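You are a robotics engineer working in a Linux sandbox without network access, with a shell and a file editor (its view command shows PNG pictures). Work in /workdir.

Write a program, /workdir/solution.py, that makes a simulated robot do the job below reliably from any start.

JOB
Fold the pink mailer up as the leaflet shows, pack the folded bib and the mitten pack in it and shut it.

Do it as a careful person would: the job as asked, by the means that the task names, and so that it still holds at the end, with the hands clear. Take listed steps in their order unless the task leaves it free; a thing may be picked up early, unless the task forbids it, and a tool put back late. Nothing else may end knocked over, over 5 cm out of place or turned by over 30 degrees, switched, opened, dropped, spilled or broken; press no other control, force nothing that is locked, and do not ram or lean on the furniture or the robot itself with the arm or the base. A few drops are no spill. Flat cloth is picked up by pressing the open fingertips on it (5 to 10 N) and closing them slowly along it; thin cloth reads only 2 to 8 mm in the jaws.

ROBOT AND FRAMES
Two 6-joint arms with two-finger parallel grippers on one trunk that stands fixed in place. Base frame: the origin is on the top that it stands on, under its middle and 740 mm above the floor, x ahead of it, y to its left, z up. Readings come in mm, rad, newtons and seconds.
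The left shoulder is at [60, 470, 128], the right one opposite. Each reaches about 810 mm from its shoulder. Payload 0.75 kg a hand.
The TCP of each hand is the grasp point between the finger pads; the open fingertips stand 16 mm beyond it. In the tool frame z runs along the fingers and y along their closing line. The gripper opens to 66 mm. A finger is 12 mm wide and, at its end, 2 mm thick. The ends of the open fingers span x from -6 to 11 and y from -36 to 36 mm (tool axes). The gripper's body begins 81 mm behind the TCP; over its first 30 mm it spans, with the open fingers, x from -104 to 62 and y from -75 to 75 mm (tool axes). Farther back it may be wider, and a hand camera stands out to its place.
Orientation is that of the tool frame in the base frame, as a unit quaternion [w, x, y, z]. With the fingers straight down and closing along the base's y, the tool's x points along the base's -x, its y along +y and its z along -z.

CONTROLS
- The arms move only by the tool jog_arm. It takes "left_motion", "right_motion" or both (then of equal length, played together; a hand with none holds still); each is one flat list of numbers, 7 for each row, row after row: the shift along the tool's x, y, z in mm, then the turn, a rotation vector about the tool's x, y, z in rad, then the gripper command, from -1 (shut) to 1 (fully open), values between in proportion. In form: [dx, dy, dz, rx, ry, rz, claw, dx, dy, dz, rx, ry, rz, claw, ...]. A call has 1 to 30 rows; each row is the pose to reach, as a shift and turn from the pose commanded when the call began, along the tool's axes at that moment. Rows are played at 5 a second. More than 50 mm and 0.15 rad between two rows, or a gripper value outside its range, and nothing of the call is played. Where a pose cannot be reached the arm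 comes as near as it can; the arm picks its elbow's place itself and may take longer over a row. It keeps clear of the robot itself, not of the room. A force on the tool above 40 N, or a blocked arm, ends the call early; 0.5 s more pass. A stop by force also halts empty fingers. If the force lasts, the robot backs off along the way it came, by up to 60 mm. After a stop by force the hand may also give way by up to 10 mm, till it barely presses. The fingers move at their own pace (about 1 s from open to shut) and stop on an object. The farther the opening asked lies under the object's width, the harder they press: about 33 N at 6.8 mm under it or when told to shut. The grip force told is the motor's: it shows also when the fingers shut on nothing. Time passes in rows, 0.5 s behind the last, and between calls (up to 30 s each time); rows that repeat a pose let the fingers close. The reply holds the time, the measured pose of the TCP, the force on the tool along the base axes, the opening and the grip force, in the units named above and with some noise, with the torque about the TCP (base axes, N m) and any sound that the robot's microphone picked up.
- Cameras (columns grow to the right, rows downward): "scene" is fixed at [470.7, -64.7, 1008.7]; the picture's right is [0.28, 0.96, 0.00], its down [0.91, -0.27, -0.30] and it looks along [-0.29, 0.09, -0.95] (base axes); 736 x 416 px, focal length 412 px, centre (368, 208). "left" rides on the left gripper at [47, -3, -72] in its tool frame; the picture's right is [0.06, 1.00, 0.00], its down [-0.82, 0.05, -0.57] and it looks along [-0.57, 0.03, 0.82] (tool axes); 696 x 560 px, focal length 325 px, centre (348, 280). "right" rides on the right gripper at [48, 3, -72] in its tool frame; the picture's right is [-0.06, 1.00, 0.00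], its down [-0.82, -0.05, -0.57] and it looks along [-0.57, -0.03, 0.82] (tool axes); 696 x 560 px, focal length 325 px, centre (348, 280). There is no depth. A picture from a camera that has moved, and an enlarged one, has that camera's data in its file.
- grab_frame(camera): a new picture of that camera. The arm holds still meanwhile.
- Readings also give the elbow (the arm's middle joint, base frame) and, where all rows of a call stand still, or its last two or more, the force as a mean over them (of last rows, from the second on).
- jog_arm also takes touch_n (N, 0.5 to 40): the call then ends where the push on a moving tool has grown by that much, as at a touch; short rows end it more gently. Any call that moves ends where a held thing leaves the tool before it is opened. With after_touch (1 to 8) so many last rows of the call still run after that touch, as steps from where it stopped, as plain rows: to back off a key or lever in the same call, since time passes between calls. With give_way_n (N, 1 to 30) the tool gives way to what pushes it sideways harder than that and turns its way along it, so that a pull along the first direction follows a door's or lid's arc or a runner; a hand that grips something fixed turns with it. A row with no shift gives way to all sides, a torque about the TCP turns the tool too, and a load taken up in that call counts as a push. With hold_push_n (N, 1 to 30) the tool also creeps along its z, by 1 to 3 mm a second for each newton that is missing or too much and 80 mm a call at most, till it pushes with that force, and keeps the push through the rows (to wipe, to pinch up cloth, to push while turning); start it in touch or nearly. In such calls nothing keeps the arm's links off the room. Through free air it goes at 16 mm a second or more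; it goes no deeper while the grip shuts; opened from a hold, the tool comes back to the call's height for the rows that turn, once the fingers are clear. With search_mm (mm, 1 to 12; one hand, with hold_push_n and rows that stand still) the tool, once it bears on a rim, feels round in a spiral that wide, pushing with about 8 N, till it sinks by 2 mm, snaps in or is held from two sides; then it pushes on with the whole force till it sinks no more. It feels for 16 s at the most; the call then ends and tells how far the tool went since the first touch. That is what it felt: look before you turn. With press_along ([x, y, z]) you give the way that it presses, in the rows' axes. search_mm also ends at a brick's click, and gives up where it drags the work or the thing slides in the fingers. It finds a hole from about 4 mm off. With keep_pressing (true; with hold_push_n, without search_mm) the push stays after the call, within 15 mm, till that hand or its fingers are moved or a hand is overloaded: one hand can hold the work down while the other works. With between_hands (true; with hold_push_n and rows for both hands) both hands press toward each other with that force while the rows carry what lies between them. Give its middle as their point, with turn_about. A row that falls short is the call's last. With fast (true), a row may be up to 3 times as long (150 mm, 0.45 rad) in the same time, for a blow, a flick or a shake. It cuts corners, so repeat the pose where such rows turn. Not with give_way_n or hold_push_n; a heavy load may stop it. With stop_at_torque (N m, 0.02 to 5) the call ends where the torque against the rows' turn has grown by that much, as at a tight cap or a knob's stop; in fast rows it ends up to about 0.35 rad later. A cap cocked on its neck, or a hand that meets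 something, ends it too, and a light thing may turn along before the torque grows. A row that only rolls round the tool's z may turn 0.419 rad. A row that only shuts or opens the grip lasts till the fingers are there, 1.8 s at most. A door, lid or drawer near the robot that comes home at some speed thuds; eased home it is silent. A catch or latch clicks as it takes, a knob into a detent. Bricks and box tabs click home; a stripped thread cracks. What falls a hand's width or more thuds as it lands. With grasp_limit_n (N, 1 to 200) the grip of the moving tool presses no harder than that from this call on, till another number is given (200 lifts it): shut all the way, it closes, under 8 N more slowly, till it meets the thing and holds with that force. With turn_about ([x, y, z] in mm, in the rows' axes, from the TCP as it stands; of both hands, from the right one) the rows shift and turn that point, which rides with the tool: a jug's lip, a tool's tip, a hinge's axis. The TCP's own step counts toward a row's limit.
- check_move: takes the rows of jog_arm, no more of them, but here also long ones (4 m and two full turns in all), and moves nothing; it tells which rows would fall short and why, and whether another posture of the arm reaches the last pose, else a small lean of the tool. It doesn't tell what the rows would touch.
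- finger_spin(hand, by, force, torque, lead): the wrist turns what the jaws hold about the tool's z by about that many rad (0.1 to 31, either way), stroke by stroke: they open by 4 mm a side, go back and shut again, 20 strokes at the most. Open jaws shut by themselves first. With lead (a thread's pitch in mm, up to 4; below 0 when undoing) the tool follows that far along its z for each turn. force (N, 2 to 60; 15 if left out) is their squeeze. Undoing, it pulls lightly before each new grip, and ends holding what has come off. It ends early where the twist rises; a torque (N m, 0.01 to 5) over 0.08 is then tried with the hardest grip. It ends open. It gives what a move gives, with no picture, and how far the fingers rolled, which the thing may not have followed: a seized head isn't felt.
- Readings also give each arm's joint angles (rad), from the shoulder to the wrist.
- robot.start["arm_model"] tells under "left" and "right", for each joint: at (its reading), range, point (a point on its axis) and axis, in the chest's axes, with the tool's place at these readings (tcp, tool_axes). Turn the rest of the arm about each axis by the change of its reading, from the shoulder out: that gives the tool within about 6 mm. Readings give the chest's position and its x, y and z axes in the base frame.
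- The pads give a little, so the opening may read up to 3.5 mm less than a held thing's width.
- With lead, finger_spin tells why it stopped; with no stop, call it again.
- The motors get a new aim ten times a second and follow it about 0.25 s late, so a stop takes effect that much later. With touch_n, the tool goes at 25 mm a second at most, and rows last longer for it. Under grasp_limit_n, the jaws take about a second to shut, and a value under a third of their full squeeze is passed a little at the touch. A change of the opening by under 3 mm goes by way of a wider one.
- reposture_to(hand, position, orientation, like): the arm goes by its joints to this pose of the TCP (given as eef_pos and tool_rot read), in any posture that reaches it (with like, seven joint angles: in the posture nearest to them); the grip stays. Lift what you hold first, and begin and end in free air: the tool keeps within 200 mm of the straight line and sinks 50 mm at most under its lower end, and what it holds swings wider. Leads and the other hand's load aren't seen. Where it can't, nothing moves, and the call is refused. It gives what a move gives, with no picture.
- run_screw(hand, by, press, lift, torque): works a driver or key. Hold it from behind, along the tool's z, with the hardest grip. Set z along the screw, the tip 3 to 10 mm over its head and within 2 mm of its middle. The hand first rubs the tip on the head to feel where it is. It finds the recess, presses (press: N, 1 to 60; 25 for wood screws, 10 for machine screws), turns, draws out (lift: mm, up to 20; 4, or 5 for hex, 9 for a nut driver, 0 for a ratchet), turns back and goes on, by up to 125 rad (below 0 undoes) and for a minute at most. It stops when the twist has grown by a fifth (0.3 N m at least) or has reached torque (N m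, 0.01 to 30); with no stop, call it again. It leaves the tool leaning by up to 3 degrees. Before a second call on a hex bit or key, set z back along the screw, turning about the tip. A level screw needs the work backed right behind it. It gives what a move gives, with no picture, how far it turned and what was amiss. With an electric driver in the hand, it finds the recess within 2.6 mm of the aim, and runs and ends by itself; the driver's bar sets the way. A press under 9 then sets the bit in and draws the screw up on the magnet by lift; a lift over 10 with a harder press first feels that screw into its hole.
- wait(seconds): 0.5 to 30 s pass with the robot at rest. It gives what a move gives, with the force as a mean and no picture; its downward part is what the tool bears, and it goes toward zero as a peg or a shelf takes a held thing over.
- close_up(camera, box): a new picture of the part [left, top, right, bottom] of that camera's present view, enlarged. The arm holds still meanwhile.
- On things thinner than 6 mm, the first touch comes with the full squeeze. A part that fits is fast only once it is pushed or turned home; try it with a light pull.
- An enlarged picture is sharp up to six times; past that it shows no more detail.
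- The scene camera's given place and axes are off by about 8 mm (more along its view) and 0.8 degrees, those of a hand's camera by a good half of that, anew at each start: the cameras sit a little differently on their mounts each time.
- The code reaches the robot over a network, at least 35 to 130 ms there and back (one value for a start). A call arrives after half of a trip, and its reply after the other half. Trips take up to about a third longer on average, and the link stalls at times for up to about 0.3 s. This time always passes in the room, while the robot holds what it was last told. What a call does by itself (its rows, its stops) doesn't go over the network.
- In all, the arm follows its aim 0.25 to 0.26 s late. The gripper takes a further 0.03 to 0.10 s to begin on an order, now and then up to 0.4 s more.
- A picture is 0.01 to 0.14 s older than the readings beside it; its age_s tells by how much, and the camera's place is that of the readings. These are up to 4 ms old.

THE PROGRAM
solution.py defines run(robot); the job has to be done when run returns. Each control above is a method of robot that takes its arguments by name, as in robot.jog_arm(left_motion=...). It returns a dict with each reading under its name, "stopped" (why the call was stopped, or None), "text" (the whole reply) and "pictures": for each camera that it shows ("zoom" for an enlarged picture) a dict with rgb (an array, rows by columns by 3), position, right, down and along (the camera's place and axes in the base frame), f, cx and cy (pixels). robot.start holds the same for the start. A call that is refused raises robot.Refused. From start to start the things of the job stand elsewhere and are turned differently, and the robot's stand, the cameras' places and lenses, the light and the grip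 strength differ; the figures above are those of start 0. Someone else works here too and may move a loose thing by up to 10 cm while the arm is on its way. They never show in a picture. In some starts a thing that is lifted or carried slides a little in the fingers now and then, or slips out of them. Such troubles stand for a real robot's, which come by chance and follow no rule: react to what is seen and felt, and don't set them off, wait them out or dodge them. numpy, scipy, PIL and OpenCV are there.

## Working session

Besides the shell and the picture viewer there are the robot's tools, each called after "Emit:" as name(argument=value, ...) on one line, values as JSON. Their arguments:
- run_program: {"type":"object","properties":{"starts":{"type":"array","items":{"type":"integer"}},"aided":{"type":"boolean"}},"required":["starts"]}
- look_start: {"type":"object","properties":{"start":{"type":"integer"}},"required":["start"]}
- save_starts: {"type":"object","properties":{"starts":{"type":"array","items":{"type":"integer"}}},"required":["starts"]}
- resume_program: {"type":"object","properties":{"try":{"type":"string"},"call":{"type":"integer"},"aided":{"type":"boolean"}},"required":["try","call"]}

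Start 0 reads:
clock: 0.0
left_eef_pos: [318.4, 152.4, 236.5]
left_tool_rot: [-0.006, 0.003, 1.0, 0.007]
left_wrist_force: [0.8, -0.4, 0.3]
left_torque: [0.01, -0.02, 0.03]
left_grip_width: 65.8
left_gripper_force: 0.0
left_joint angles: [0.887, 0.188, 0.0, 1.3, 0.002, 1.674, 0.88]
left_elbow: [131.4, 379.8, 413.4]
right_eef_pos: [333.0, -114.3, 244.3]
right_tool_rot: [-0.005, -0.004, 1.0, -0.008]
right_wrist_force: [1.0, 1.2, 0.0]
right_torque: [-0.01, -0.01, -0.01]
right_grip_width: 66.0
right_gripper_force: 0.0
right_joint angles: [0.916, 0.342, 0.0, 1.049, 0.0, 1.77, 0.909]
right_elbow: [158.8, -343.7, 391.7]
chest position: [0.0, 0.2, 128.0]
chest axes: [[1.0, 0.0004, 0.0], [-0.0004, 1.0, 0.0], [0.0, 0.0, 1.0]]
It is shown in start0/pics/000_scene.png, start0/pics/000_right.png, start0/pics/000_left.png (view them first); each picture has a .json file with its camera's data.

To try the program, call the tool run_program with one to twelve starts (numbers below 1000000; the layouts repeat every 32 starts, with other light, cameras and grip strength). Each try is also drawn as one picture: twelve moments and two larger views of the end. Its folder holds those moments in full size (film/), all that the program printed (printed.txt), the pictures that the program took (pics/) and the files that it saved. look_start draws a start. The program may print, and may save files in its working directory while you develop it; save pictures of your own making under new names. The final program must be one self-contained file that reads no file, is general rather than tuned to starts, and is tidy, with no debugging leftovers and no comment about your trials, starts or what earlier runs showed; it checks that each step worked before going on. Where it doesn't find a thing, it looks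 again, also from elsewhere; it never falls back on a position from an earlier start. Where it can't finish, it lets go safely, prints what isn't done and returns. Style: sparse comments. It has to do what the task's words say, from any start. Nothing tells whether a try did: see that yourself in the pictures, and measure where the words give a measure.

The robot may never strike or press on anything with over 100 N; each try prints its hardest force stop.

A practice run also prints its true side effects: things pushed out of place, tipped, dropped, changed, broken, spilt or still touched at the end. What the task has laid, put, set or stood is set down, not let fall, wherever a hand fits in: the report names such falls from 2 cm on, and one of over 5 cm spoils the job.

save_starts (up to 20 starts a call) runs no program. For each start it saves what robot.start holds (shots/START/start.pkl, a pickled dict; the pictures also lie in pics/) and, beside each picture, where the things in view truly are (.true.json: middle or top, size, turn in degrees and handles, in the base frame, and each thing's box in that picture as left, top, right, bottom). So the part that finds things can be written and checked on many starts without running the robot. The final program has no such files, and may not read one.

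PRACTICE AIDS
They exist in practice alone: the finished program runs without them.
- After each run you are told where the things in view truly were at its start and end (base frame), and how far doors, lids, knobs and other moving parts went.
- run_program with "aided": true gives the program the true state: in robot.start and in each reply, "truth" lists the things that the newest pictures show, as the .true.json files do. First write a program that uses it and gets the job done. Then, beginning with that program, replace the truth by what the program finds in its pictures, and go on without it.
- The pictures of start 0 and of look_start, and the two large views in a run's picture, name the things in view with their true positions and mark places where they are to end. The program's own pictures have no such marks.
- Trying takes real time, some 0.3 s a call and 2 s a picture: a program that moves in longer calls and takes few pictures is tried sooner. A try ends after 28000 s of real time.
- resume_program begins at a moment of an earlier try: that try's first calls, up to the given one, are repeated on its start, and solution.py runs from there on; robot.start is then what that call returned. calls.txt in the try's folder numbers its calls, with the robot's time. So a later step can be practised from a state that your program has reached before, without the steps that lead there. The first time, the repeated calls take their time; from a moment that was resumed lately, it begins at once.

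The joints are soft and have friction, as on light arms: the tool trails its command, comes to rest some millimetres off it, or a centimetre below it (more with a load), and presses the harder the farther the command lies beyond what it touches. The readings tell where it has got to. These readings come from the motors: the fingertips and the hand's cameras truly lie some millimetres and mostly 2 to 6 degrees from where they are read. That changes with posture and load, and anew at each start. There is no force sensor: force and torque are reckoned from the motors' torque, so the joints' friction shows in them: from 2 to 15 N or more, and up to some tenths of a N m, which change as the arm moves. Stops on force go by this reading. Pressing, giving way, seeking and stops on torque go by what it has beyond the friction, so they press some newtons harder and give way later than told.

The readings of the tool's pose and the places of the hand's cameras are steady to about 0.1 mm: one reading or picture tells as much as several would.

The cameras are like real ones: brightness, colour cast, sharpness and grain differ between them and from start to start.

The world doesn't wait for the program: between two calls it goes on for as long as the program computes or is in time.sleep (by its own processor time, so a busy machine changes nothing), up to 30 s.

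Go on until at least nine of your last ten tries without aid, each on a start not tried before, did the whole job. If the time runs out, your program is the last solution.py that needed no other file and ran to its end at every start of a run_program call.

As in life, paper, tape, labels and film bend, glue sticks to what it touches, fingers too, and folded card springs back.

```bash
cd /workdir; ls -laR . | head -50; cat start0/pics/*.json; nproc; free -g
```

```text
.:
total 16
drwxr-xr-x  4 agent agent 4096 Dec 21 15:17 .
drwxr-xr-x 22 root  root  4096 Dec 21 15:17 ..
drwxr-xr-x  2 agent agent 4096 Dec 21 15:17 pics
drwxr-xr-x  3 agent agent 4096 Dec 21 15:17 start0

./pics:
total 8
drwxr-xr-x 2 agent agent 4096 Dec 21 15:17 .
drwxr-xr-x 4 agent agent 4096 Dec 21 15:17 ..

./start0:
total 12
drwxr-xr-x 3 agent agent 4096 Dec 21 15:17 .
drwxr-xr-x 4 agent agent 4096 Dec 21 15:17 ..
drwxr-xr-x 2 agent agent 4096 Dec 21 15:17 pics

./start0/pics:
total 1272
drwxr-xr-x 2 agent agent   4096 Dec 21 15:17 .
drwxr-xr-x 3 agent agent   4096 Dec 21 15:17 ..
-rw-r--r-- 1 agent agent    195 Jan  1  1970 000_left.json
-rw-r--r-- 1 agent agent 418993 Jan  1  1970 000_left.png
-rw-r--r-- 1 agent agent    197 Jan  1  1970 000_right.json
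-rw-r--r-- 1 agent agent 413951 Jan  1  1970 000_right.png
-rw-r--r-- 1 agent agent    195 Jan  1  1970 000_scene.json
-rw-r--r-- 1 agent agent 440811 Jan  1  1970 000_scene.png
{"position": [272.4, 148.2, 309.9], "right": [-0.0537, 0.9984, 0.0152], "down": [0.8252, 0.0359, 0.5637], "along": [0.5622, 0.0428, -0.8259], "f": 325.3, "cx": 348.0, "cy": 280.0, "age_s": 0.048}{"position": [286.8, -110.7, 317.1], "right": [0.0525, 0.9985, -0.017], "down": [0.8242, -0.0337, 0.5652], "along": [0.5638, -0.0437, -0.8248], "f": 325.3, "cx": 348.0, "cy": 280.0, "age_s": 0.031}{"position": [470.7, -64.7, 1008.7], "right": [0.2821, 0.9594, 0.0], "down": [0.9139, -0.2687, -0.3042], "along": [-0.2918, 0.0858, -0.9526], "f": 412.4, "cx": 368.0, "cy": 208.0, "age_s": 0.018}2
               total        used        free      shared  buff/cache   available
Mem:               3           0           3           0           0           3
Swap:              0           0           0
```

View /workdir/start0/pics/000_scene.png

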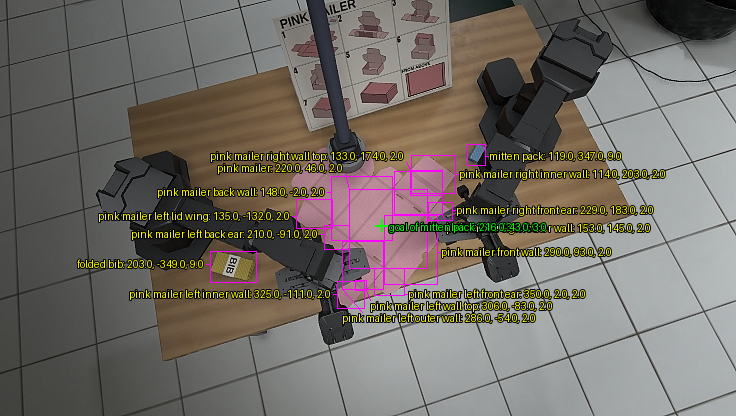

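View /workdir/start0/pics/000_right.png

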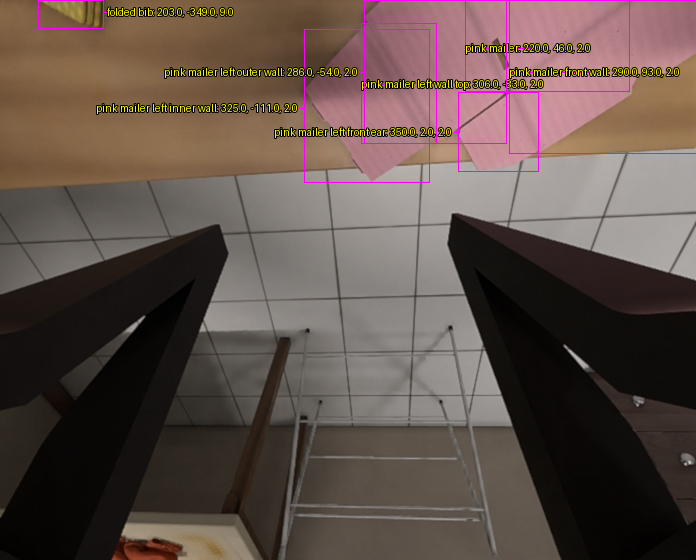

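View /workdir/start0/pics/000_left.png

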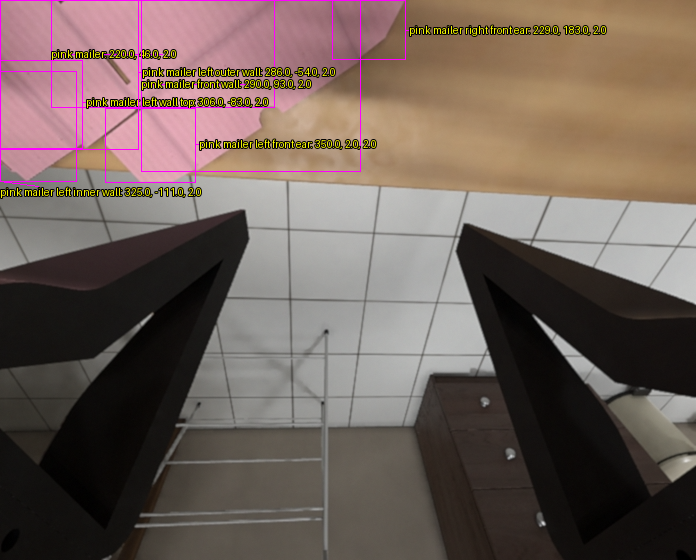

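Emit:
save_starts(starts=[0,1,2,3,4,5,6,7,8,9,10,11,12,13,14,15])

```text
shots/0: start.pkl, pics/000_scene.true.json, pics/000_right.true.json, pics/000_left.true.json
shots/1: start.pkl, pics/000_scene.true.json, pics/000_right.true.json, pics/000_left.true.json
shots/2: start.pkl, pics/000_scene.true.json, pics/000_right.true.json, pics/000_left.true.json
shots/3: start.pkl, pics/000_scene.true.json, pics/000_right.true.json, pics/000_left.true.json
shots/4: start.pkl, pics/000_scene.true.json, pics/000_right.true.json, pics/000_left.true.json
shots/5: start.pkl, pics/000_scene.true.json, pics/000_right.true.json, pics/000_left.true.json
shots/6: start.pkl, pics/000_scene.true.json, pics/000_right.true.json, pics/000_left.true.json
shots/7: start.pkl, pics/000_scene.true.json, pics/000_right.true.json, pics/000_left.true.json
shots/8: start.pkl, pics/000_scene.true.json, pics/000_right.true.json, pics/000_left.true.json
shots/9: start.pkl, pics/000_scene.true.json, pics/000_right.true.json, pics/000_left.true.json
shots/10: start.pkl, pics/000_scene.true.json, pics/000_right.true.json, pics/000_left.true.json
shots/11: start.pkl, pics/000_scene.true.json, pics/000_right.true.json, pics/000_left.true.json
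shots/12: start.pkl, pics/000_scene.true.json, pics/000_right.true.json, pics/000_left.true.json
shots/13: start.pkl, pics/000_scene.true.json, pics/000_right.true.json, pics/000_left.true.json
shots/14: start.pkl, pics/000_scene.true.json, pics/000_right.true.json, pics/000_left.true.json
shots/15: start.pkl, pics/000_scene.true.json, pics/000_right.true.json, pics/000_left.true.json
```

Emit:
save_starts(starts=[16,17,18,19,20,21,22,23,24,25,26,27,28,29,30,31])

```text
shots/16: start.pkl, pics/000_scene.true.json, pics/000_right.true.json, pics/000_left.true.json
shots/17: start.pkl, pics/000_scene.true.json, pics/000_right.true.json, pics/000_left.true.json
shots/18: start.pkl, pics/000_scene.true.json, pics/000_right.true.json, pics/000_left.true.json
shots/19: start.pkl, pics/000_scene.true.json, pics/000_right.true.json, pics/000_left.true.json
shots/20: start.pkl, pics/000_scene.true.json, pics/000_right.true.json, pics/000_left.true.json
shots/21: start.pkl, pics/000_scene.true.json, pics/000_right.true.json, pics/000_left.true.json
shots/22: start.pkl, pics/000_scene.true.json, pics/000_right.true.json, pics/000_left.true.json
shots/23: start.pkl, pics/000_scene.true.json, pics/000_right.true.json, pics/000_left.true.json
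shots/24: start.pkl, pics/000_scene.true.json, pics/000_right.true.json, pics/000_left.true.json
shots/25: start.pkl, pics/000_scene.true.json, pics/000_right.true.json, pics/000_left.true.json
shots/26: start.pkl, pics/000_scene.true.json, pics/000_right.true.json, pics/000_left.true.json
shots/27: start.pkl, pics/000_scene.true.json, pics/000_right.true.json, pics/000_left.true.json
shots/28: start.pkl, pics/000_scene.true.json, pics/000_right.true.json, pics/000_left.true.json
shots/29: start.pkl, pics/000_scene.true.json, pics/000_right.true.json, pics/000_left.true.json
shots/30: start.pkl, pics/000_scene.true.json, pics/000_right.true.json, pics/000_left.true.json
shots/31: start.pkl, pics/000_scene.true.json, pics/000_right.true.json, pics/000_left.true.json
```

```bash
cd /workdir; ls shots/0 shots/0/pics; cat shots/0/pics/000_scene.true.json; python3 -c "
import pickle
d=pickle.load(open('shots/0/start.pkl','rb'))
for k,v in d.items():
    if k=='pictures':
        for c,p in v.items(): print(c,{a:(b if a!='rgb' else b.shape) for a,b in p.items()})
    else: print(k,repr(v))
"; python3 -V; pip list 2>/dev/null
```

```text
shots/0:
pics
start.pkl

shots/0/pics:
000_left.json
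000_left.png
000_left.true.json
000_right.json
000_right.png
000_right.true.json
000_scene.json
000_scene.png
000_scene.true.json
{"time_s": 0.0, "things": [{"name": "pink mailer", "centre": [220.0, 46.0, 2.0], "size": [176.0, 108.0, 3.0], "yaw": 124.0, "tilt": 0, "foot_top_z": [0.0, 3.0], "box": [349, 189, 427, 268]}, {"name": "folded bib", "centre": [203.0, -349.0, 9.0], "size": [100.0, 52.0, 18.0], "yaw": 58.0, "tilt": 0, "foot_top_z": [0.0, 18.0], "box": [210, 251, 256, 282]}, {"name": "pink mailer inside", "top": [216.0, 43.0, 3.0], "size": [132.0, 81.0], "yaw": 124.0}, {"name": "mitten pack", "centre": [119.0, 347.0, 9.0], "size": [85.0, 50.0, 18.0], "yaw": -138.0, "tilt": 0, "foot_top_z": [0.0, 18.0], "box": [467, 144, 485, 165]}, {"name": "pink mailer left inner wall", "centre": [325.0, -111.0, 2.0], "handles": [[338.0, -131.0, 2.0]], "moves": "turns", "axis": [-0.83, -0.56, 0.0], "pivot": [308.0, -86.0, 2.0], "now": 0.0, "shut_open": [90.0, 0.0], "box": [337, 281, 364, 308]}, {"name": "pink mailer left wall top", "centre": [306.0, -83.0, 2.0], "moves": "turns", "axis": [-0.83, -0.56, 0.0], "pivot": [304.0, -80.0, 2.0], "now": 0.0, "shut_open": [90.0, 0.0], "box": [355, 280, 366, 290]}, {"name": "pink mailer front wall", "centre": [290.0, 93.0, 2.0], "moves": "turns", "axis": [0.56, -0.83, 0.0], "pivot": [264.0, 76.0, 2.0], "now": 0.0, "shut_open": [90.0, 0.0], "box": [384, 215, 437, 284]}, {"name": "pink mailer right front ear", "centre": [229.0, 183.0, 2.0], "handles": [[215.0, 196.0, 2.0]], "moves": "turns", "axis": [0.83, 0.56, 0.0], "pivot": [244.0, 164.0, 2.0], "now": -0.0, "shut_open": [90.0, 0.0], "box": [428, 202, 452, 220]}, {"name": "pink mailer left outer wall", "centre": [286.0, -54.0, 2.0], "moves": "turns", "axis": [-0.83, -0.56, 0.0], "pivot": [269.0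, -28.0, 2.0], "now": -0.0, "shut_open": [90.0, 0.0], "box": [342, 241, 383, 289]}, {"name": "pink mailer left front ear", "centre": [350.0, 2.0, 2.0], "handles": [[357.0, -15.0, 2.0]], "moves": "turns", "axis": [-0.83, -0.56, 0.0], "pivot": [338.0, 23.0, 2.0], "now": -0.0, "shut_open": [90.0, 0.0], "box": [374, 268, 404, 295]}, {"name": "pink mailer left back ear", "centre": [210.0, -91.0, 2.0], "handles": [[224.0, -104.0, 2.0]], "moves": "turns", "axis": [-0.83, -0.56, 0.0], "pivot": [195.0, -73.0, 2.0], "now": 0.0, "shut_open": [90.0, 0.0], "box": [324, 225, 349, 249]}, {"name": "pink mailer right outer wall", "centre": [153.0, 145.0, 2.0], "moves": "turns", "axis": [0.83, 0.56, 0.0], "pivot": [170.0, 119.0, 2.0], "now": -0.0, "shut_open": [90.0, 0.0], "box": [394, 171, 442, 214]}, {"name": "pink mailer right wall top", "centre": [133.0, 174.0, 2.0], "moves": "turns", "axis": [0.83, 0.56, 0.0], "pivot": [135.0, 171.0, 2.0], "now": 0.0, "shut_open": [90.0, 0.0], "box": [410, 170, 442, 195]}, {"name": "pink mailer left lid wing", "centre": [135.0, -132.0, 2.0], "handles": [[139.0, -157.0, 2.0]], "moves": "turns", "axis": [-0.83, -0.56, 0.0], "pivot": [123.0, -112.0, 2.0], "now": 0.0, "shut_open": [90.0, 0.0], "box": [296, 199, 332, 228]}, {"name": "pink mailer right inner wall", "centre": [114.0, 203.0, 2.0], "handles": [[101.0, 222.0, 2.0]], "moves": "turns", "axis": [0.83, 0.56, 0.0], "pivot": [131.0, 177.0, 2.0], "now": 0.0, "shut_open": [90.0, 0.0], "box": [411, 155, 455, 193]}, {"name": "pink mailer back wall", "centre": [148.0, -2.0, 2.0], "moves": "turns", "axis": [-0.56, 0.83, 0.0], "pivot": [175.0, 16.0, 2.0], "now": -0.0, "shut_open": [90.0, 0.0], "box": [331, 176, 392, 240]}]}stopped None
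text 'clock: 0.0\nleft_eef_pos: [318.4, 152.4, 236.5]\nleft_tool_rot: [-0.006, 0.003, 1.0, 0.007]\nleft_wrist_force: [0.8, -0.4, 0.3]\nleft_torque: [0.01, -0.02, 0.03]\nleft_grip_width: 65.8\nleft_gripper_force: 0.0\nleft_joint angles: [0.887, 0.188, 0.0, 1.3, 0.002, 1.674, 0.88]\nleft_elbow: [131.4, 379.8, 413.4]\nright_eef_pos: [333.0, -114.3, 244.3]\nright_tool_rot: [-0.005, -0.004, 1.0, -0.008]\nright_wrist_force: [1.0, 1.2, 0.0]\nright_torque: [-0.01, -0.01, -0.01]\nright_grip_width: 66.0\nright_gripper_force: 0.0\nright_joint angles: [0.916, 0.342, 0.0, 1.049, 0.0, 1.77, 0.909]\nright_elbow: [158.8, -343.7, 391.7]\nchest position: [0.0, 0.2, 128.0]\nchest axes: [[1.0, 0.0004, 0.0], [-0.0004, 1.0, 0.0], [0.0, 0.0, 1.0]]'
clock 0.0
left_eef_pos [318.4, 152.4, 236.5]
left_tool_rot [-0.006, 0.003, 1.0, 0.007]
left_wrist_force [0.8, -0.4, 0.3]
left_torque [0.01, -0.02, 0.03]
left_grip_width 65.8
left_gripper_force 0.0
left_joint angles [0.887, 0.188, 0.0, 1.3, 0.002, 1.674, 0.88]
left_elbow [131.4, 379.8, 413.4]
right_eef_pos [333.0, -114.3, 244.3]
right_tool_rot [-0.005, -0.004, 1.0, -0.008]
right_wrist_force [1.0, 1.2, 0.0]
right_torque [-0.01, -0.01, -0.01]
right_grip_width 66.0
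right_gripper_force 0.0
right_joint angles [0.916, 0.342, 0.0, 1.049, 0.0, 1.77, 0.909]
right_elbow [158.8, -343.7, 391.7]
chest position [0.0, 0.2, 128.0]
chest axes [[1.0, 0.0004, 0.0], [-0.0004, 1.0, 0.0], [0.0, 0.0, 1.0]]
scene {'position': array([ 470.7,  -64.7, 1008.7]), 'right': array([0.2821, 0.9594, 0.    ]), 'down': array([ 0.9139, -0.2687, -0.3042]), 'along': array([-0.2918,  0.0858, -0.9526]), 'f': 412.4, 'cx': 368.0, 'cy': 208.0, 'age_s': 0.018, 'rgb': (416, 736, 3)}
right {'position': array([ 286.8, -110.7,  317.1]), 'right': array([ 0.0525,  0.9985, -0.017 ]), 'down': array([ 0.8242, -0.0337,  0.5652]), 'along': array([ 0.5638, -0.0437, -0.8248]), 'f': 325.3, 'cx': 348.0, 'cy': 280.0, 'age_s': 0.031, 'rgb': (560, 696, 3)}
left {'position': array([272.4, 148.2, 309.9]), 'right': array([-0.0537,  0.9984,  0.0152]), 'down': array([0.8252, 0.0359, 0.5637]), 'along': array([ 0.5622,  0.0428, -0.8259]), 'f': 325.3, 'cx': 348.0, 'cy': 280.0, 'age_s': 0.048, 'rgb': (560, 696, 3)}
arm_model {'left': {'at': [0.88733, 0.18815, 0.0, 1.30027, 0.00105, 1.67307, 0.88052], 'range': [[-3.05433, 3.05433], [-1.81514, 1.22173], [0.0, 0.0], [0.03491, 3.10669], [-3.05433, 3.05433], [-1.8326, 2.19911], [-3.05433, 3.05433]], 'point': [[60.0, 470.0, -48.0], [60.0, 470.0, 0.0], [60.0, 470.0, 0.0], [132.4, 381.1, 283.6], [258.3, 226.6, 300.1], [321.2, 149.3, 308.3], [319.8, 150.9, 203.6]], 'axis': [[0.0, 0.0, -1.0], [0.7754, 0.6315, 0.0], [0.0, 0.0, 0.0], [0.7754, 0.6315, 0.0], [-0.6294, 0.7727, -0.0823], [0.7754, 0.6315, -0.0011], [0.0134, -0.0147, 0.9998]], 'slides': [False, False, False, False, False, False, False], 'tcp': [318.6, 152.3, 108.6], 'tool_axes': [[-0.9999, 0.006, 0.0127], [0.0062, 0.9999, 0.0147], [-0.0126, 0.0147, -0.9998]]}, 'right': {'at': [0.91665, 0.34296, 0.0,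 1.04894, -0.00052, 1.76924, 0.90862], 'range': [[-3.05433, 3.05433], [-1.81514, 1.22173], [0.0, 0.0], [0.03491, 3.10669], [-3.05433, 3.05433], [-1.8326, 2.19911], [-3.05433, 3.05433]], 'point': [[60.0, -470.0, -48.0], [60.0, -470.0, 0.0], [60.0, -470.0, 0.0], [155.5, -345.4, 262.5], [275.3, -189.3, 298.1], [335.1, -111.2, 316.0], [333.9, -112.8, 211.2]], 'axis': [[0.0, 0.0, 1.0], [-0.7936, 0.6085, 0.0], [0.0, 0.0, 0.0], [-0.7936, 0.6085, 0.0], [0.5988, 0.7809, 0.178], [-0.7935, 0.6086, -0.0005], [-0.0115, -0.0157, -0.9998]], 'slides': [False, False, False, False, False, False, False], 'tcp': [332.9, -114.3, 116.2], 'tool_axes': [[-0.9999, -0.0071, 0.0108], [-0.0073, 0.9999, -0.0156], [-0.0107, -0.0157, -0.9998]]}}
Python 3.13.15
```

```bash
cd /workdir; python3 -c "
import json,pickle
import numpy as np
for s in range(32):
    t=json.load(open(f'shots/{s}/pics/000_scene.true.json'))['things']
    d=pickle.load(open(f'shots/{s}/start.pkl','rb'))
    o={x['name']:x for x in t}
    def f(n):
        x=o.get(n)
        if not x: return n+' none'
        return f\"{x.get('centre',x.get('top'))} {x['size']} {x['yaw']}\"
    print(s,f('pink mailer'),'|',f('folded bib'),'|',f('mitten pack'),'|',[n for n in o if not n.startswith('pink') and n not in('folded bib','mitten pack')], d['chest position'], d['arm_model']['left']['point'][1],d['pictures']['scene']['position'],d['pictures']['scene']['f'])
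"
python3 -c "
from PIL import Image
for k in range(4):
    W=Image.new('RGB',(736*2,416*4))
    for i in range(8):
        im=Image.open(f'shots/{k*8+i}/pics/000_scene.png'); W.paste(im,((i%2)*736,(i//2)*416))
    W.save(f'/tmp/m{k}.png')
"; python3 -c "import numpy,scipy,cv2,PIL;print(numpy.__version__,scipy.__version__,cv2.__version__,PIL.__version__)"; python3 -c "import mujoco"; python3 -c "import matplotlib"
```

```text
0 [220.0, 46.0, 2.0] [176.0, 108.0, 3.0] 124.0 | [203.0, -349.0, 9.0] [100.0, 52.0, 18.0] 58.0 | [119.0, 347.0, 9.0] [85.0, 50.0, 18.0] -138.0 | [] [0.0, 0.2, 128.0] [60.0, 470.0, 0.0] [ 470.7  -64.7 1008.7] 412.4
1 [287.0, -10.0, 2.0] [176.0, 108.0, 3.0] 80.0 | [71.0, -292.0, 9.0] [100.0, 52.0, 18.0] -64.0 | [228.0, 258.0, 9.0] [85.0, 50.0, 18.0] 164.0 | [] [-0.0, -0.0, 127.9] [60.0, 470.0, 0.0] [365.4 210.3 949.2] 358.8
2 [265.0, 45.0, 2.0] [176.0, 108.0, 3.0] 93.0 | [202.0, -252.0, 9.0] [100.0, 52.0, 18.0] 127.0 | [50.0, 242.0, 9.0] [85.0, 50.0, 18.0] -55.0 | [] [-0.0, 0.0, 128.0] [60.0, 470.0, 0.0] [395.6 171.4 982.6] 535.8
3 [238.0, 10.0, 2.0] [176.0, 108.0, 3.0] 94.0 | [68.0, -264.0, 9.0] [100.0, 52.0, 18.0] -169.0 | [58.0, 320.0, 9.0] [85.0, 50.0, 18.0] 35.0 | [] [0.1, 0.2, 128.0] [60.0, 470.0, 0.0] [ 453.5  255.  1327.7] 571.5
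4 [192.0, -13.0, 2.0] [176.0, 108.0, 3.0] 92.0 | [209.0, -343.0, 9.0] [100.0, 52.0, 18.0] 83.0 | [263.0, 398.0, 9.0] [85.0, 50.0, 18.0] 37.0 | [] [0.0, -0.0, 128.1] [60.0, 470.0, 0.0] [ 444.3  133.6 1054.7] 342.2
5 [201.0, 48.0, 2.0] [176.0, 108.0, 3.0] 120.0 | [50.0, -290.0, 9.0] [100.0, 52.0, 18.0] -80.0 | [41.0, 321.0, 9.0] [85.0, 50.0, 18.0] 176.0 | [] [0.0, 0.1, 127.9] [60.0, 470.0, 0.0] [381.8 201.9 993.4] 509.3
6 [193.0, -96.0, 2.0] [176.0, 108.0, 3.0] 124.0 | folded bib none | [155.0, 290.0, 9.0] [85.0, 50.0, 18.0] 89.0 | [] [0.1, -0.1, 127.9] [60.0, 470.0, 0.0] [ 555.8 -454.2  898. ] 523.4
7 [219.0, -74.0, 2.0] [176.0, 108.0, 3.0] 71.0 | [219.0, -421.0, 9.0] [100.0, 52.0, 18.0] 17.0 | [94.0, 300.0, 9.0] [85.0, 50.0, 18.0] -83.0 | [] [-0.1, -0.1, 127.9] [60.0, 470.0, 0.0] [ 322.6   90.9 1066.2] 371.1
8 [162.0, 25.0, 2.0] [176.0, 108.0, 3.0] 81.0 | [71.0, -303.0, 9.0] [100.0, 52.0, 18.0] 121.0 | [79.0, 314.0, 9.0] [85.0, 50.0, 18.0] -100.0 | [] [-0.0, -0.1, 128.2] [60.0, 470.0, 0.0] [306.1  44.7 995.8] 451.3
9 [191.0, -3.0, 2.0] [176.0, 108.0, 3.0] 114.0 | [156.0, -333.0, 9.0] [100.0, 52.0, 18.0] -127.0 | [178.0, 308.0, 9.0] [85.0, 50.0, 18.0] 115.0 | [] [0.2, -0.1, 128.0] [60.0, 470.0, 0.0] [ 318.1  -50.3 1018.6] 433.2
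10 [240.0, -73.0, 2.0] [176.0, 108.0, 3.0] 95.0 | [122.0, -329.0, 9.0] [100.0, 52.0, 18.0] 80.0 | [44.0, 333.0, 9.0] [85.0, 50.0, 18.0] -168.0 | [] [0.0, 0.1, 128.1] [60.0, 470.0, 0.0] [ 367.7   21.  1048.6] 477.2
11 [176.0, -59.0, 2.0] [176.0, 108.0, 3.0] 114.0 | [170.0, -341.0, 9.0] [100.0, 52.0, 18.0] -89.0 | [227.0, 347.0, 9.0] [85.0, 50.0, 18.0] 75.0 | [] [0.0, 0.1, 128.1] [60.0, 470.0, 0.0] [ 384.   225.5 1010.6] 410.9
12 [159.0, -60.0, 2.0] [176.0, 108.0, 3.0] 93.0 | [27.0, -299.0, 9.0] [100.0, 52.0, 18.0] -50.0 | [84.0, 269.0, 9.0] [85.0, 50.0, 18.0] 18.0 | [] [-0.1, 0.1, 128.2] [60.0, 470.0, 0.0] [ 367.2 -135.9  948.9] 481.6
13 [187.0, 24.0, 2.0] [176.0, 108.0, 3.0] 64.0 | [302.0, -236.0, 9.0] [100.0, 52.0, 18.0] -102.0 | [198.0, 307.0, 9.0] [85.0, 50.0, 18.0] 75.0 | [] [0.1, -0.2, 127.9] [60.0, 470.0, 0.0] [ 346.3   58.  1033.8] 347.5
14 [150.0, 59.0, 2.0] [176.0, 108.0, 3.0] 117.0 | [194.0, -278.0, 9.0] [100.0, 52.0, 18.0] 87.0 | [163.0, 290.0, 9.0] [85.0, 50.0, 18.0] -37.0 | [] [0.0, -0.0, 127.7] [60.0, 470.0, 0.0] [244.5 226.2 994.9] 479.2
15 [172.0, 68.0, 2.0] [176.0, 108.0, 3.0] 121.0 | [102.0, -304.0, 9.0] [100.0, 52.0, 18.0] -60.0 | [288.0, 310.0, 9.0] [85.0, 50.0, 18.0] -11.0 | [] [-0.2, 0.2, 127.9] [60.0, 470.0, 0.0] [ 466.4  330.4 1366. ] 502.3
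16 [171.0, -91.0, 2.0] [176.0, 108.0, 3.0] 75.0 | [251.0, -381.0, 9.0] [100.0, 52.0, 18.0] -84.0 | [306.0, 248.0, 9.0] [85.0, 50.0, 18.0] -78.0 | [] [0.0, 0.1, 127.9] [60.0, 470.0, 0.0] [ 560.   -88.8 1020.9] 450.2
17 [217.0, 59.0, 2.0] [176.0, 108.0, 3.0] 88.0 | [209.0, -383.0, 9.0] [100.0, 52.0, 18.0] 91.0 | mitten pack none | [] [0.1, -0.1, 127.8] [60.0, 470.0, 0.0] [ 624.  -645.4  655.3] 451.1
18 [254.0, 45.0, 2.0] [176.0, 108.0, 3.0] 73.0 | [134.0, -291.0, 9.0] [100.0, 52.0, 18.0] 36.0 | [251.0, 415.0, 9.0] [85.0, 50.0, 18.0] 117.0 | [] [0.1, -0.0, 128.0] [60.0, 470.0, 0.0] [ 371.6   84.4 1078.8] 435.9
19 [188.0, 11.0, 2.0] [176.0, 108.0, 3.0] 107.0 | [144.0, -290.0, 9.0] [100.0, 52.0, 18.0] 169.0 | [25.0, 254.0, 9.0] [85.0, 50.0, 18.0] -87.0 | [] [-0.0, -0.1, 128.0] [60.0, 470.0, 0.0] [245.5  45.  999.5] 401.7
20 [152.0, -13.0, 2.0] [176.0, 108.0, 3.0] 107.0 | [110.0, -302.0, 9.0] [100.0, 52.0, 18.0] 113.0 | [57.0, 288.0, 9.0] [85.0, 50.0, 18.0] 30.0 | [] [-0.1, -0.1, 128.0] [60.0, 470.0, 0.0] [237.6  97.2 993.9] 338.0
21 [245.0, -27.0, 2.0] [176.0, 108.0, 3.0] 124.0 | [197.0, -513.0, 9.0] [100.0, 52.0, 18.0] 76.0 | [9.0, 189.0, 9.0] [85.0, 50.0, 18.0] -12.0 | [] [0.1, -0.1, 128.2] [60.0, 470.0, 0.0] [ 367.4 -321.5 1073.3] 338.5
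22 [198.0, -5.0, 2.0] [176.0, 108.0, 3.0] 76.0 | [156.0, -318.0, 9.0] [100.0, 52.0, 18.0] 104.0 | [189.0, 279.0, 9.0] [85.0, 50.0, 18.0] 45.0 | [] [0.1, 0.1, 127.8] [60.0, 470.0, 0.0] [ 329.5 -134.   999.2] 349.5
23 [183.0, -31.0, 2.0] [176.0, 108.0, 3.0] 67.0 | [277.0, -399.0, 9.0] [100.0, 52.0, 18.0] -126.0 | [247.0, 270.0, 9.0] [85.0, 50.0, 18.0] 30.0 | [] [0.2, -0.1, 128.0] [60.0, 470.0, 0.0] [ 609.3  148.  1347.1] 547.8
24 [247.0, -23.0, 2.0] [176.0, 108.0, 3.0] 128.0 | [24.0, -298.0, 9.0] [100.0, 52.0, 18.0] -166.0 | [237.0, 209.0, 9.0] [85.0, 50.0, 18.0] -78.0 | [] [-0.1, -0.1, 127.9] [60.0, 470.0, 0.0] [370.6 -37.7 980. ] 436.9
25 [213.0, 45.0, 2.0] [176.0, 108.0, 3.0] 59.0 | [118.0, -285.0, 9.0] [100.0, 52.0, 18.0] -178.0 | [284.0, 393.0, 9.0] [85.0, 50.0, 18.0] 161.0 | [] [0.1, 0.1, 128.2] [60.0, 470.0, 0.0] [ 374.7  298.  1053.8] 329.6
26 [204.0, 52.0, 2.0] [176.0, 108.0, 3.0] 72.0 | folded bib none | [298.0, 346.0, 9.0] [85.0, 50.0, 18.0] -174.0 | [] [-0.0, 0.0, 127.9] [60.0, 470.0, 0.0] [ 519.4  182.7 1049.5] 395.3
27 [214.0, -49.0, 2.0] [176.0, 108.0, 3.0] 85.0 | [210.0, -365.0, 9.0] [100.0, 52.0, 18.0] -110.0 | [111.0, 327.0, 9.0] [85.0, 50.0, 18.0] 41.0 | [] [-0.2, -0.0, 128.0] [60.0, 470.0, 0.0] [ 359.2 -317.3  998.6] 337.7
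28 [176.0, -36.0, 2.0] [176.0, 108.0, 3.0] 98.0 | [200.0, -341.0, 9.0] [100.0, 52.0, 18.0] 82.0 | [125.0, 315.0, 9.0] [85.0, 50.0, 18.0] 84.0 | [] [0.0, -0.0, 127.9] [60.0, 470.0, 0.0] [ 304.     1.2 1043. ] 454.6
29 [184.0, -55.0, 2.0] [176.0, 108.0, 3.0] 105.0 | [132.0, -317.0, 9.0] [100.0, 52.0, 18.0] 119.0 | [219.0, 293.0, 9.0] [85.0, 50.0, 18.0] 156.0 | [] [-0.1, -0.0, 127.9] [60.0, 470.0, 0.0] [504.8  36.2 983.8] 472.9
30 [172.0, 21.0, 2.0] [176.0, 108.0, 3.0] 57.0 | [154.0, -293.0, 9.0] [100.0, 52.0, 18.0] 139.0 | [184.0, 326.0, 9.0] [85.0, 50.0, 18.0] -132.0 | [] [-0.0, -0.0, 128.1] [60.0, 470.0, 0.0] [348.7 203.7 997.2] 493.6
31 [169.0, 53.0, 2.0] [176.0, 108.0, 3.0] 58.0 | [47.0, -254.0, 9.0] [100.0, 52.0, 18.0] 64.0 | [195.0, 367.0, 9.0] [85.0, 50.0, 18.0] -39.0 | [] [-0.0, -0.0, 128.0] [60.0, 470.0, 0.0] [ 319.   279.2 1019.3] 348.1
2.3.5 1.16.1 4.12.0 12.3.0Traceback (most recent call last):
  File "<string>", line 1, in <module>
    import matplotlib
ModuleNotFoundError: No module named 'matplotlib'
```

View /tmp/m0.png

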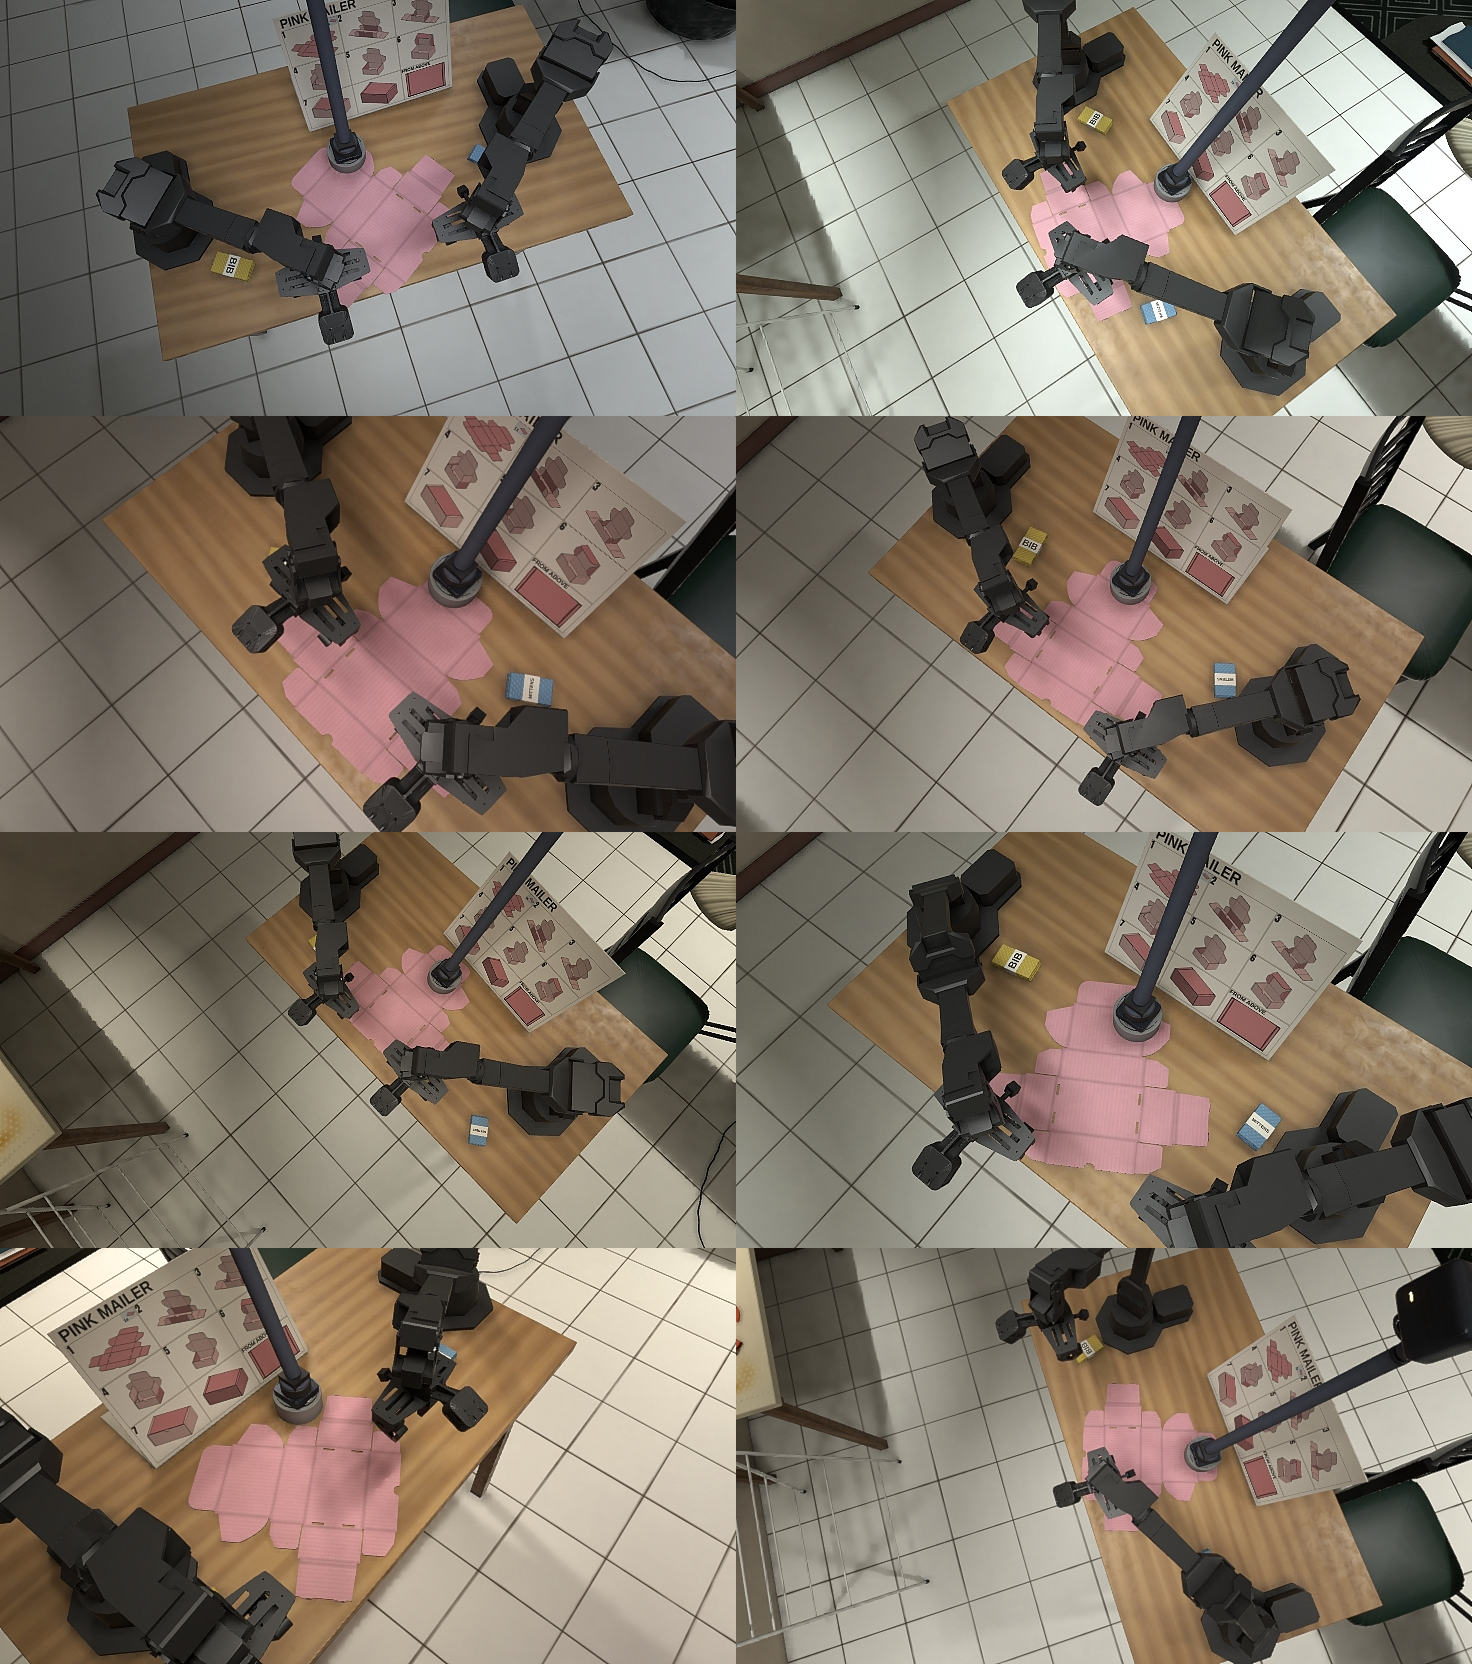

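View /tmp/m1.png

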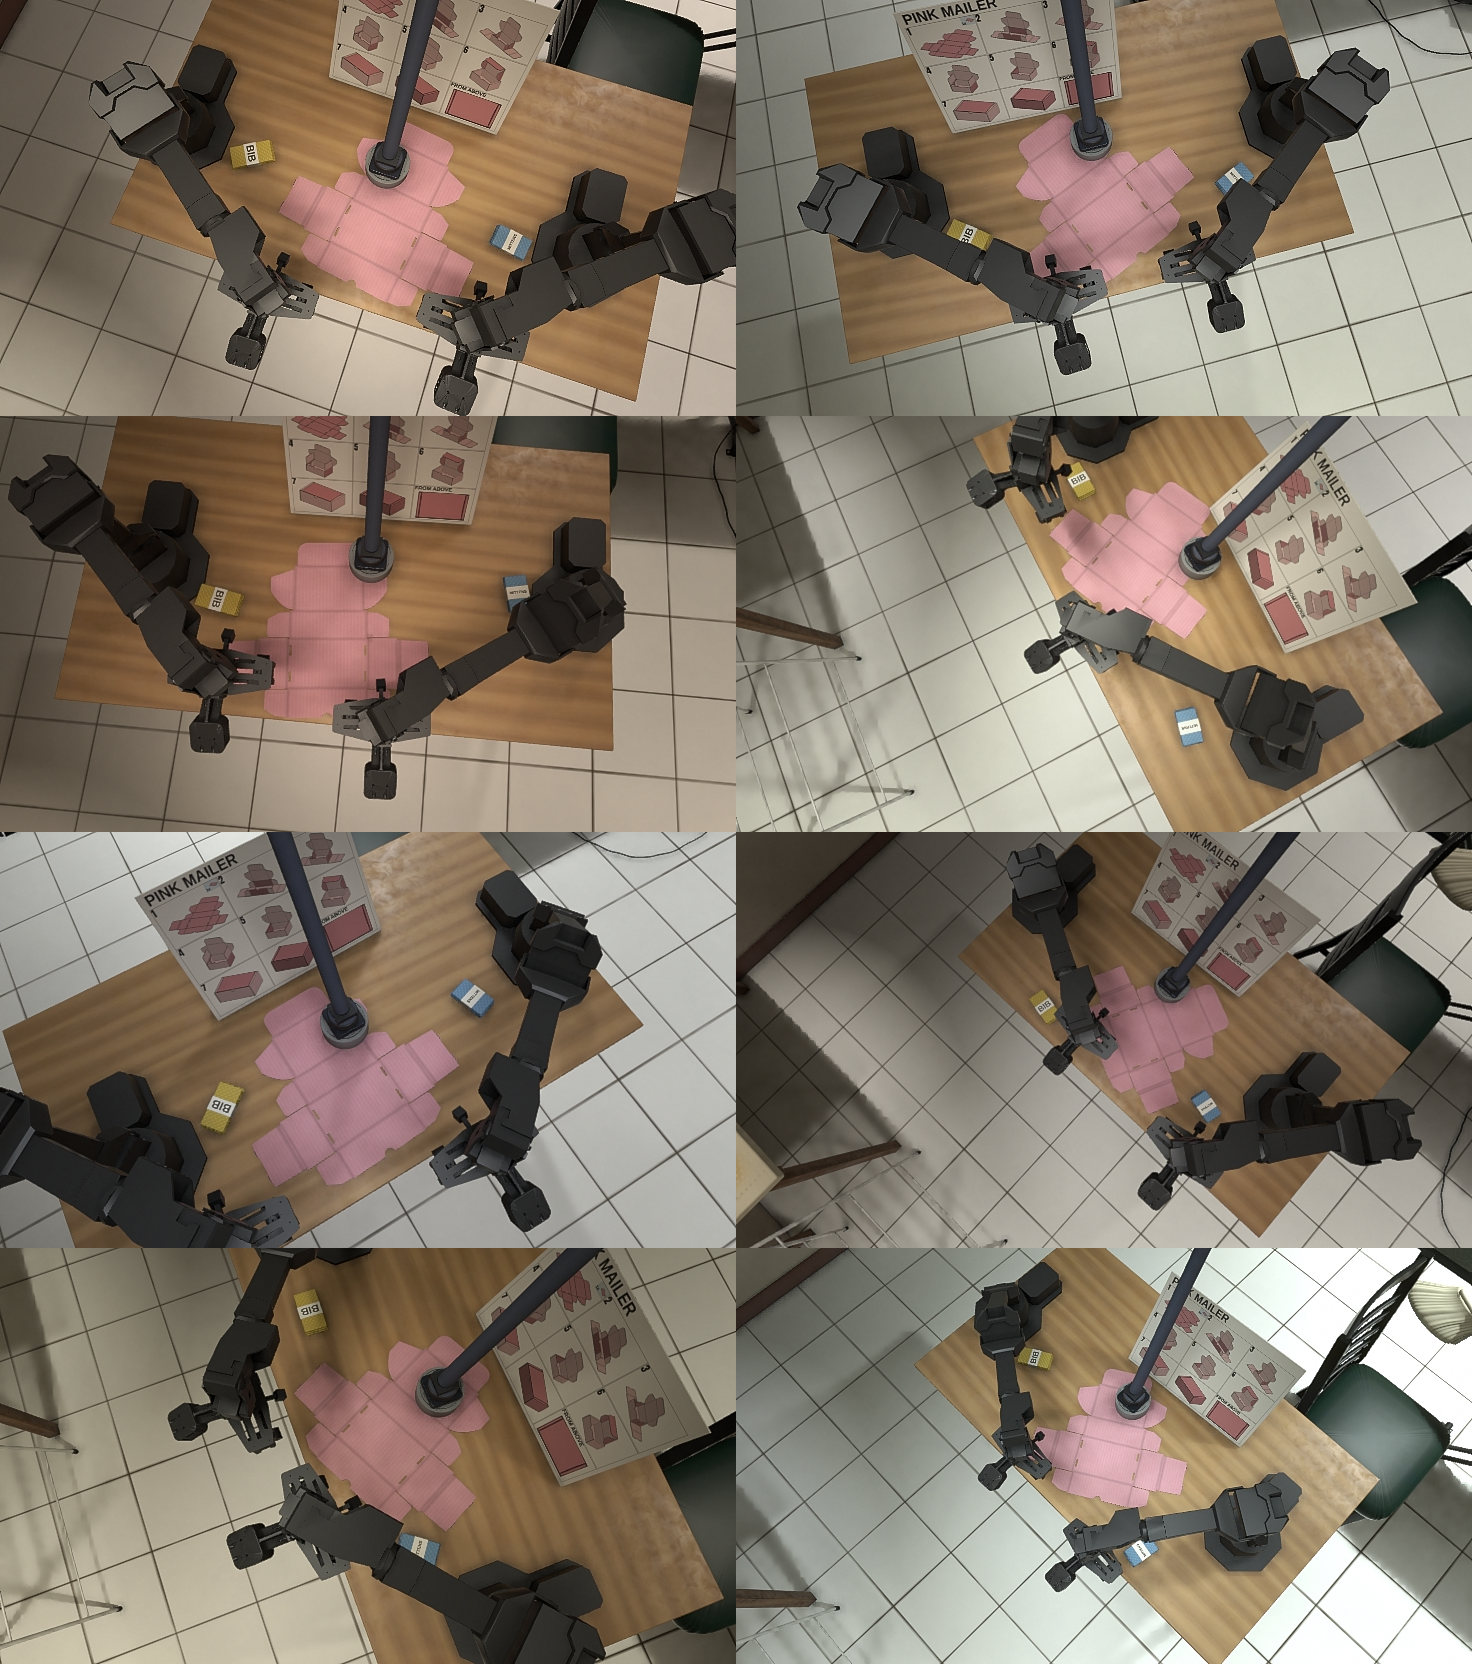

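```bash
cd /workdir; cat > solution.py <<'E'
import numpy as np, pickle
from scipy.spatial.transform import Rotation as Rot
def q2R(q): return Rot.from_quat([q[1],q[2],q[3],q[0]]).as_matrix()
def R2q(R):
    x,y,z,w=Rot.from_matrix(R).as_quat(); return [w,x,y,z]
def frame(z,x):
    z=np.array(z,float); z/=np.linalg.norm(z); x=np.array(x,float); x-=z*(x@z); x/=np.linalg.norm(x)
    return np.c_[x,np.cross(z,x),z]
def run(robot):
    print(dir(robot))
    print(robot.start.get('truth'))
    r=robot.close_up(camera='scene',box=[20,20,330,230]); print(r['text'])
    for b in ([60,60,200,160],[140,20,280,120],[70,110,210,210],[140,90,280,190],[210,60,350,160],[200,0,340,100]):
        robot.close_up(camera='scene',box=b)
    robot.close_up(camera='scene',box=[180,130,420,370])
    robot.close_up(camera='scene',box=[250,120,350,200])
    try:
        r=robot.reposture_to(hand='left',position=[250,200,120],orientation=R2q(frame([-0.3,-1,-0.2],[0,0,1])))
        print(r['text'])
    except robot.Refused as e: print(e)
    robot.grab_frame(camera='left')
    robot.grab_frame(camera='scene')
    r=robot.jog_arm(right_motion=[0,0,-30,0,0,0,-1]*8); print(r['text']); print(r.keys())
    print(robot.check_move(right_motion=[0,0,-30,0,0,0,-1,0,0,-900,0,0,0,1]))
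E
```

```text
(no output)
```

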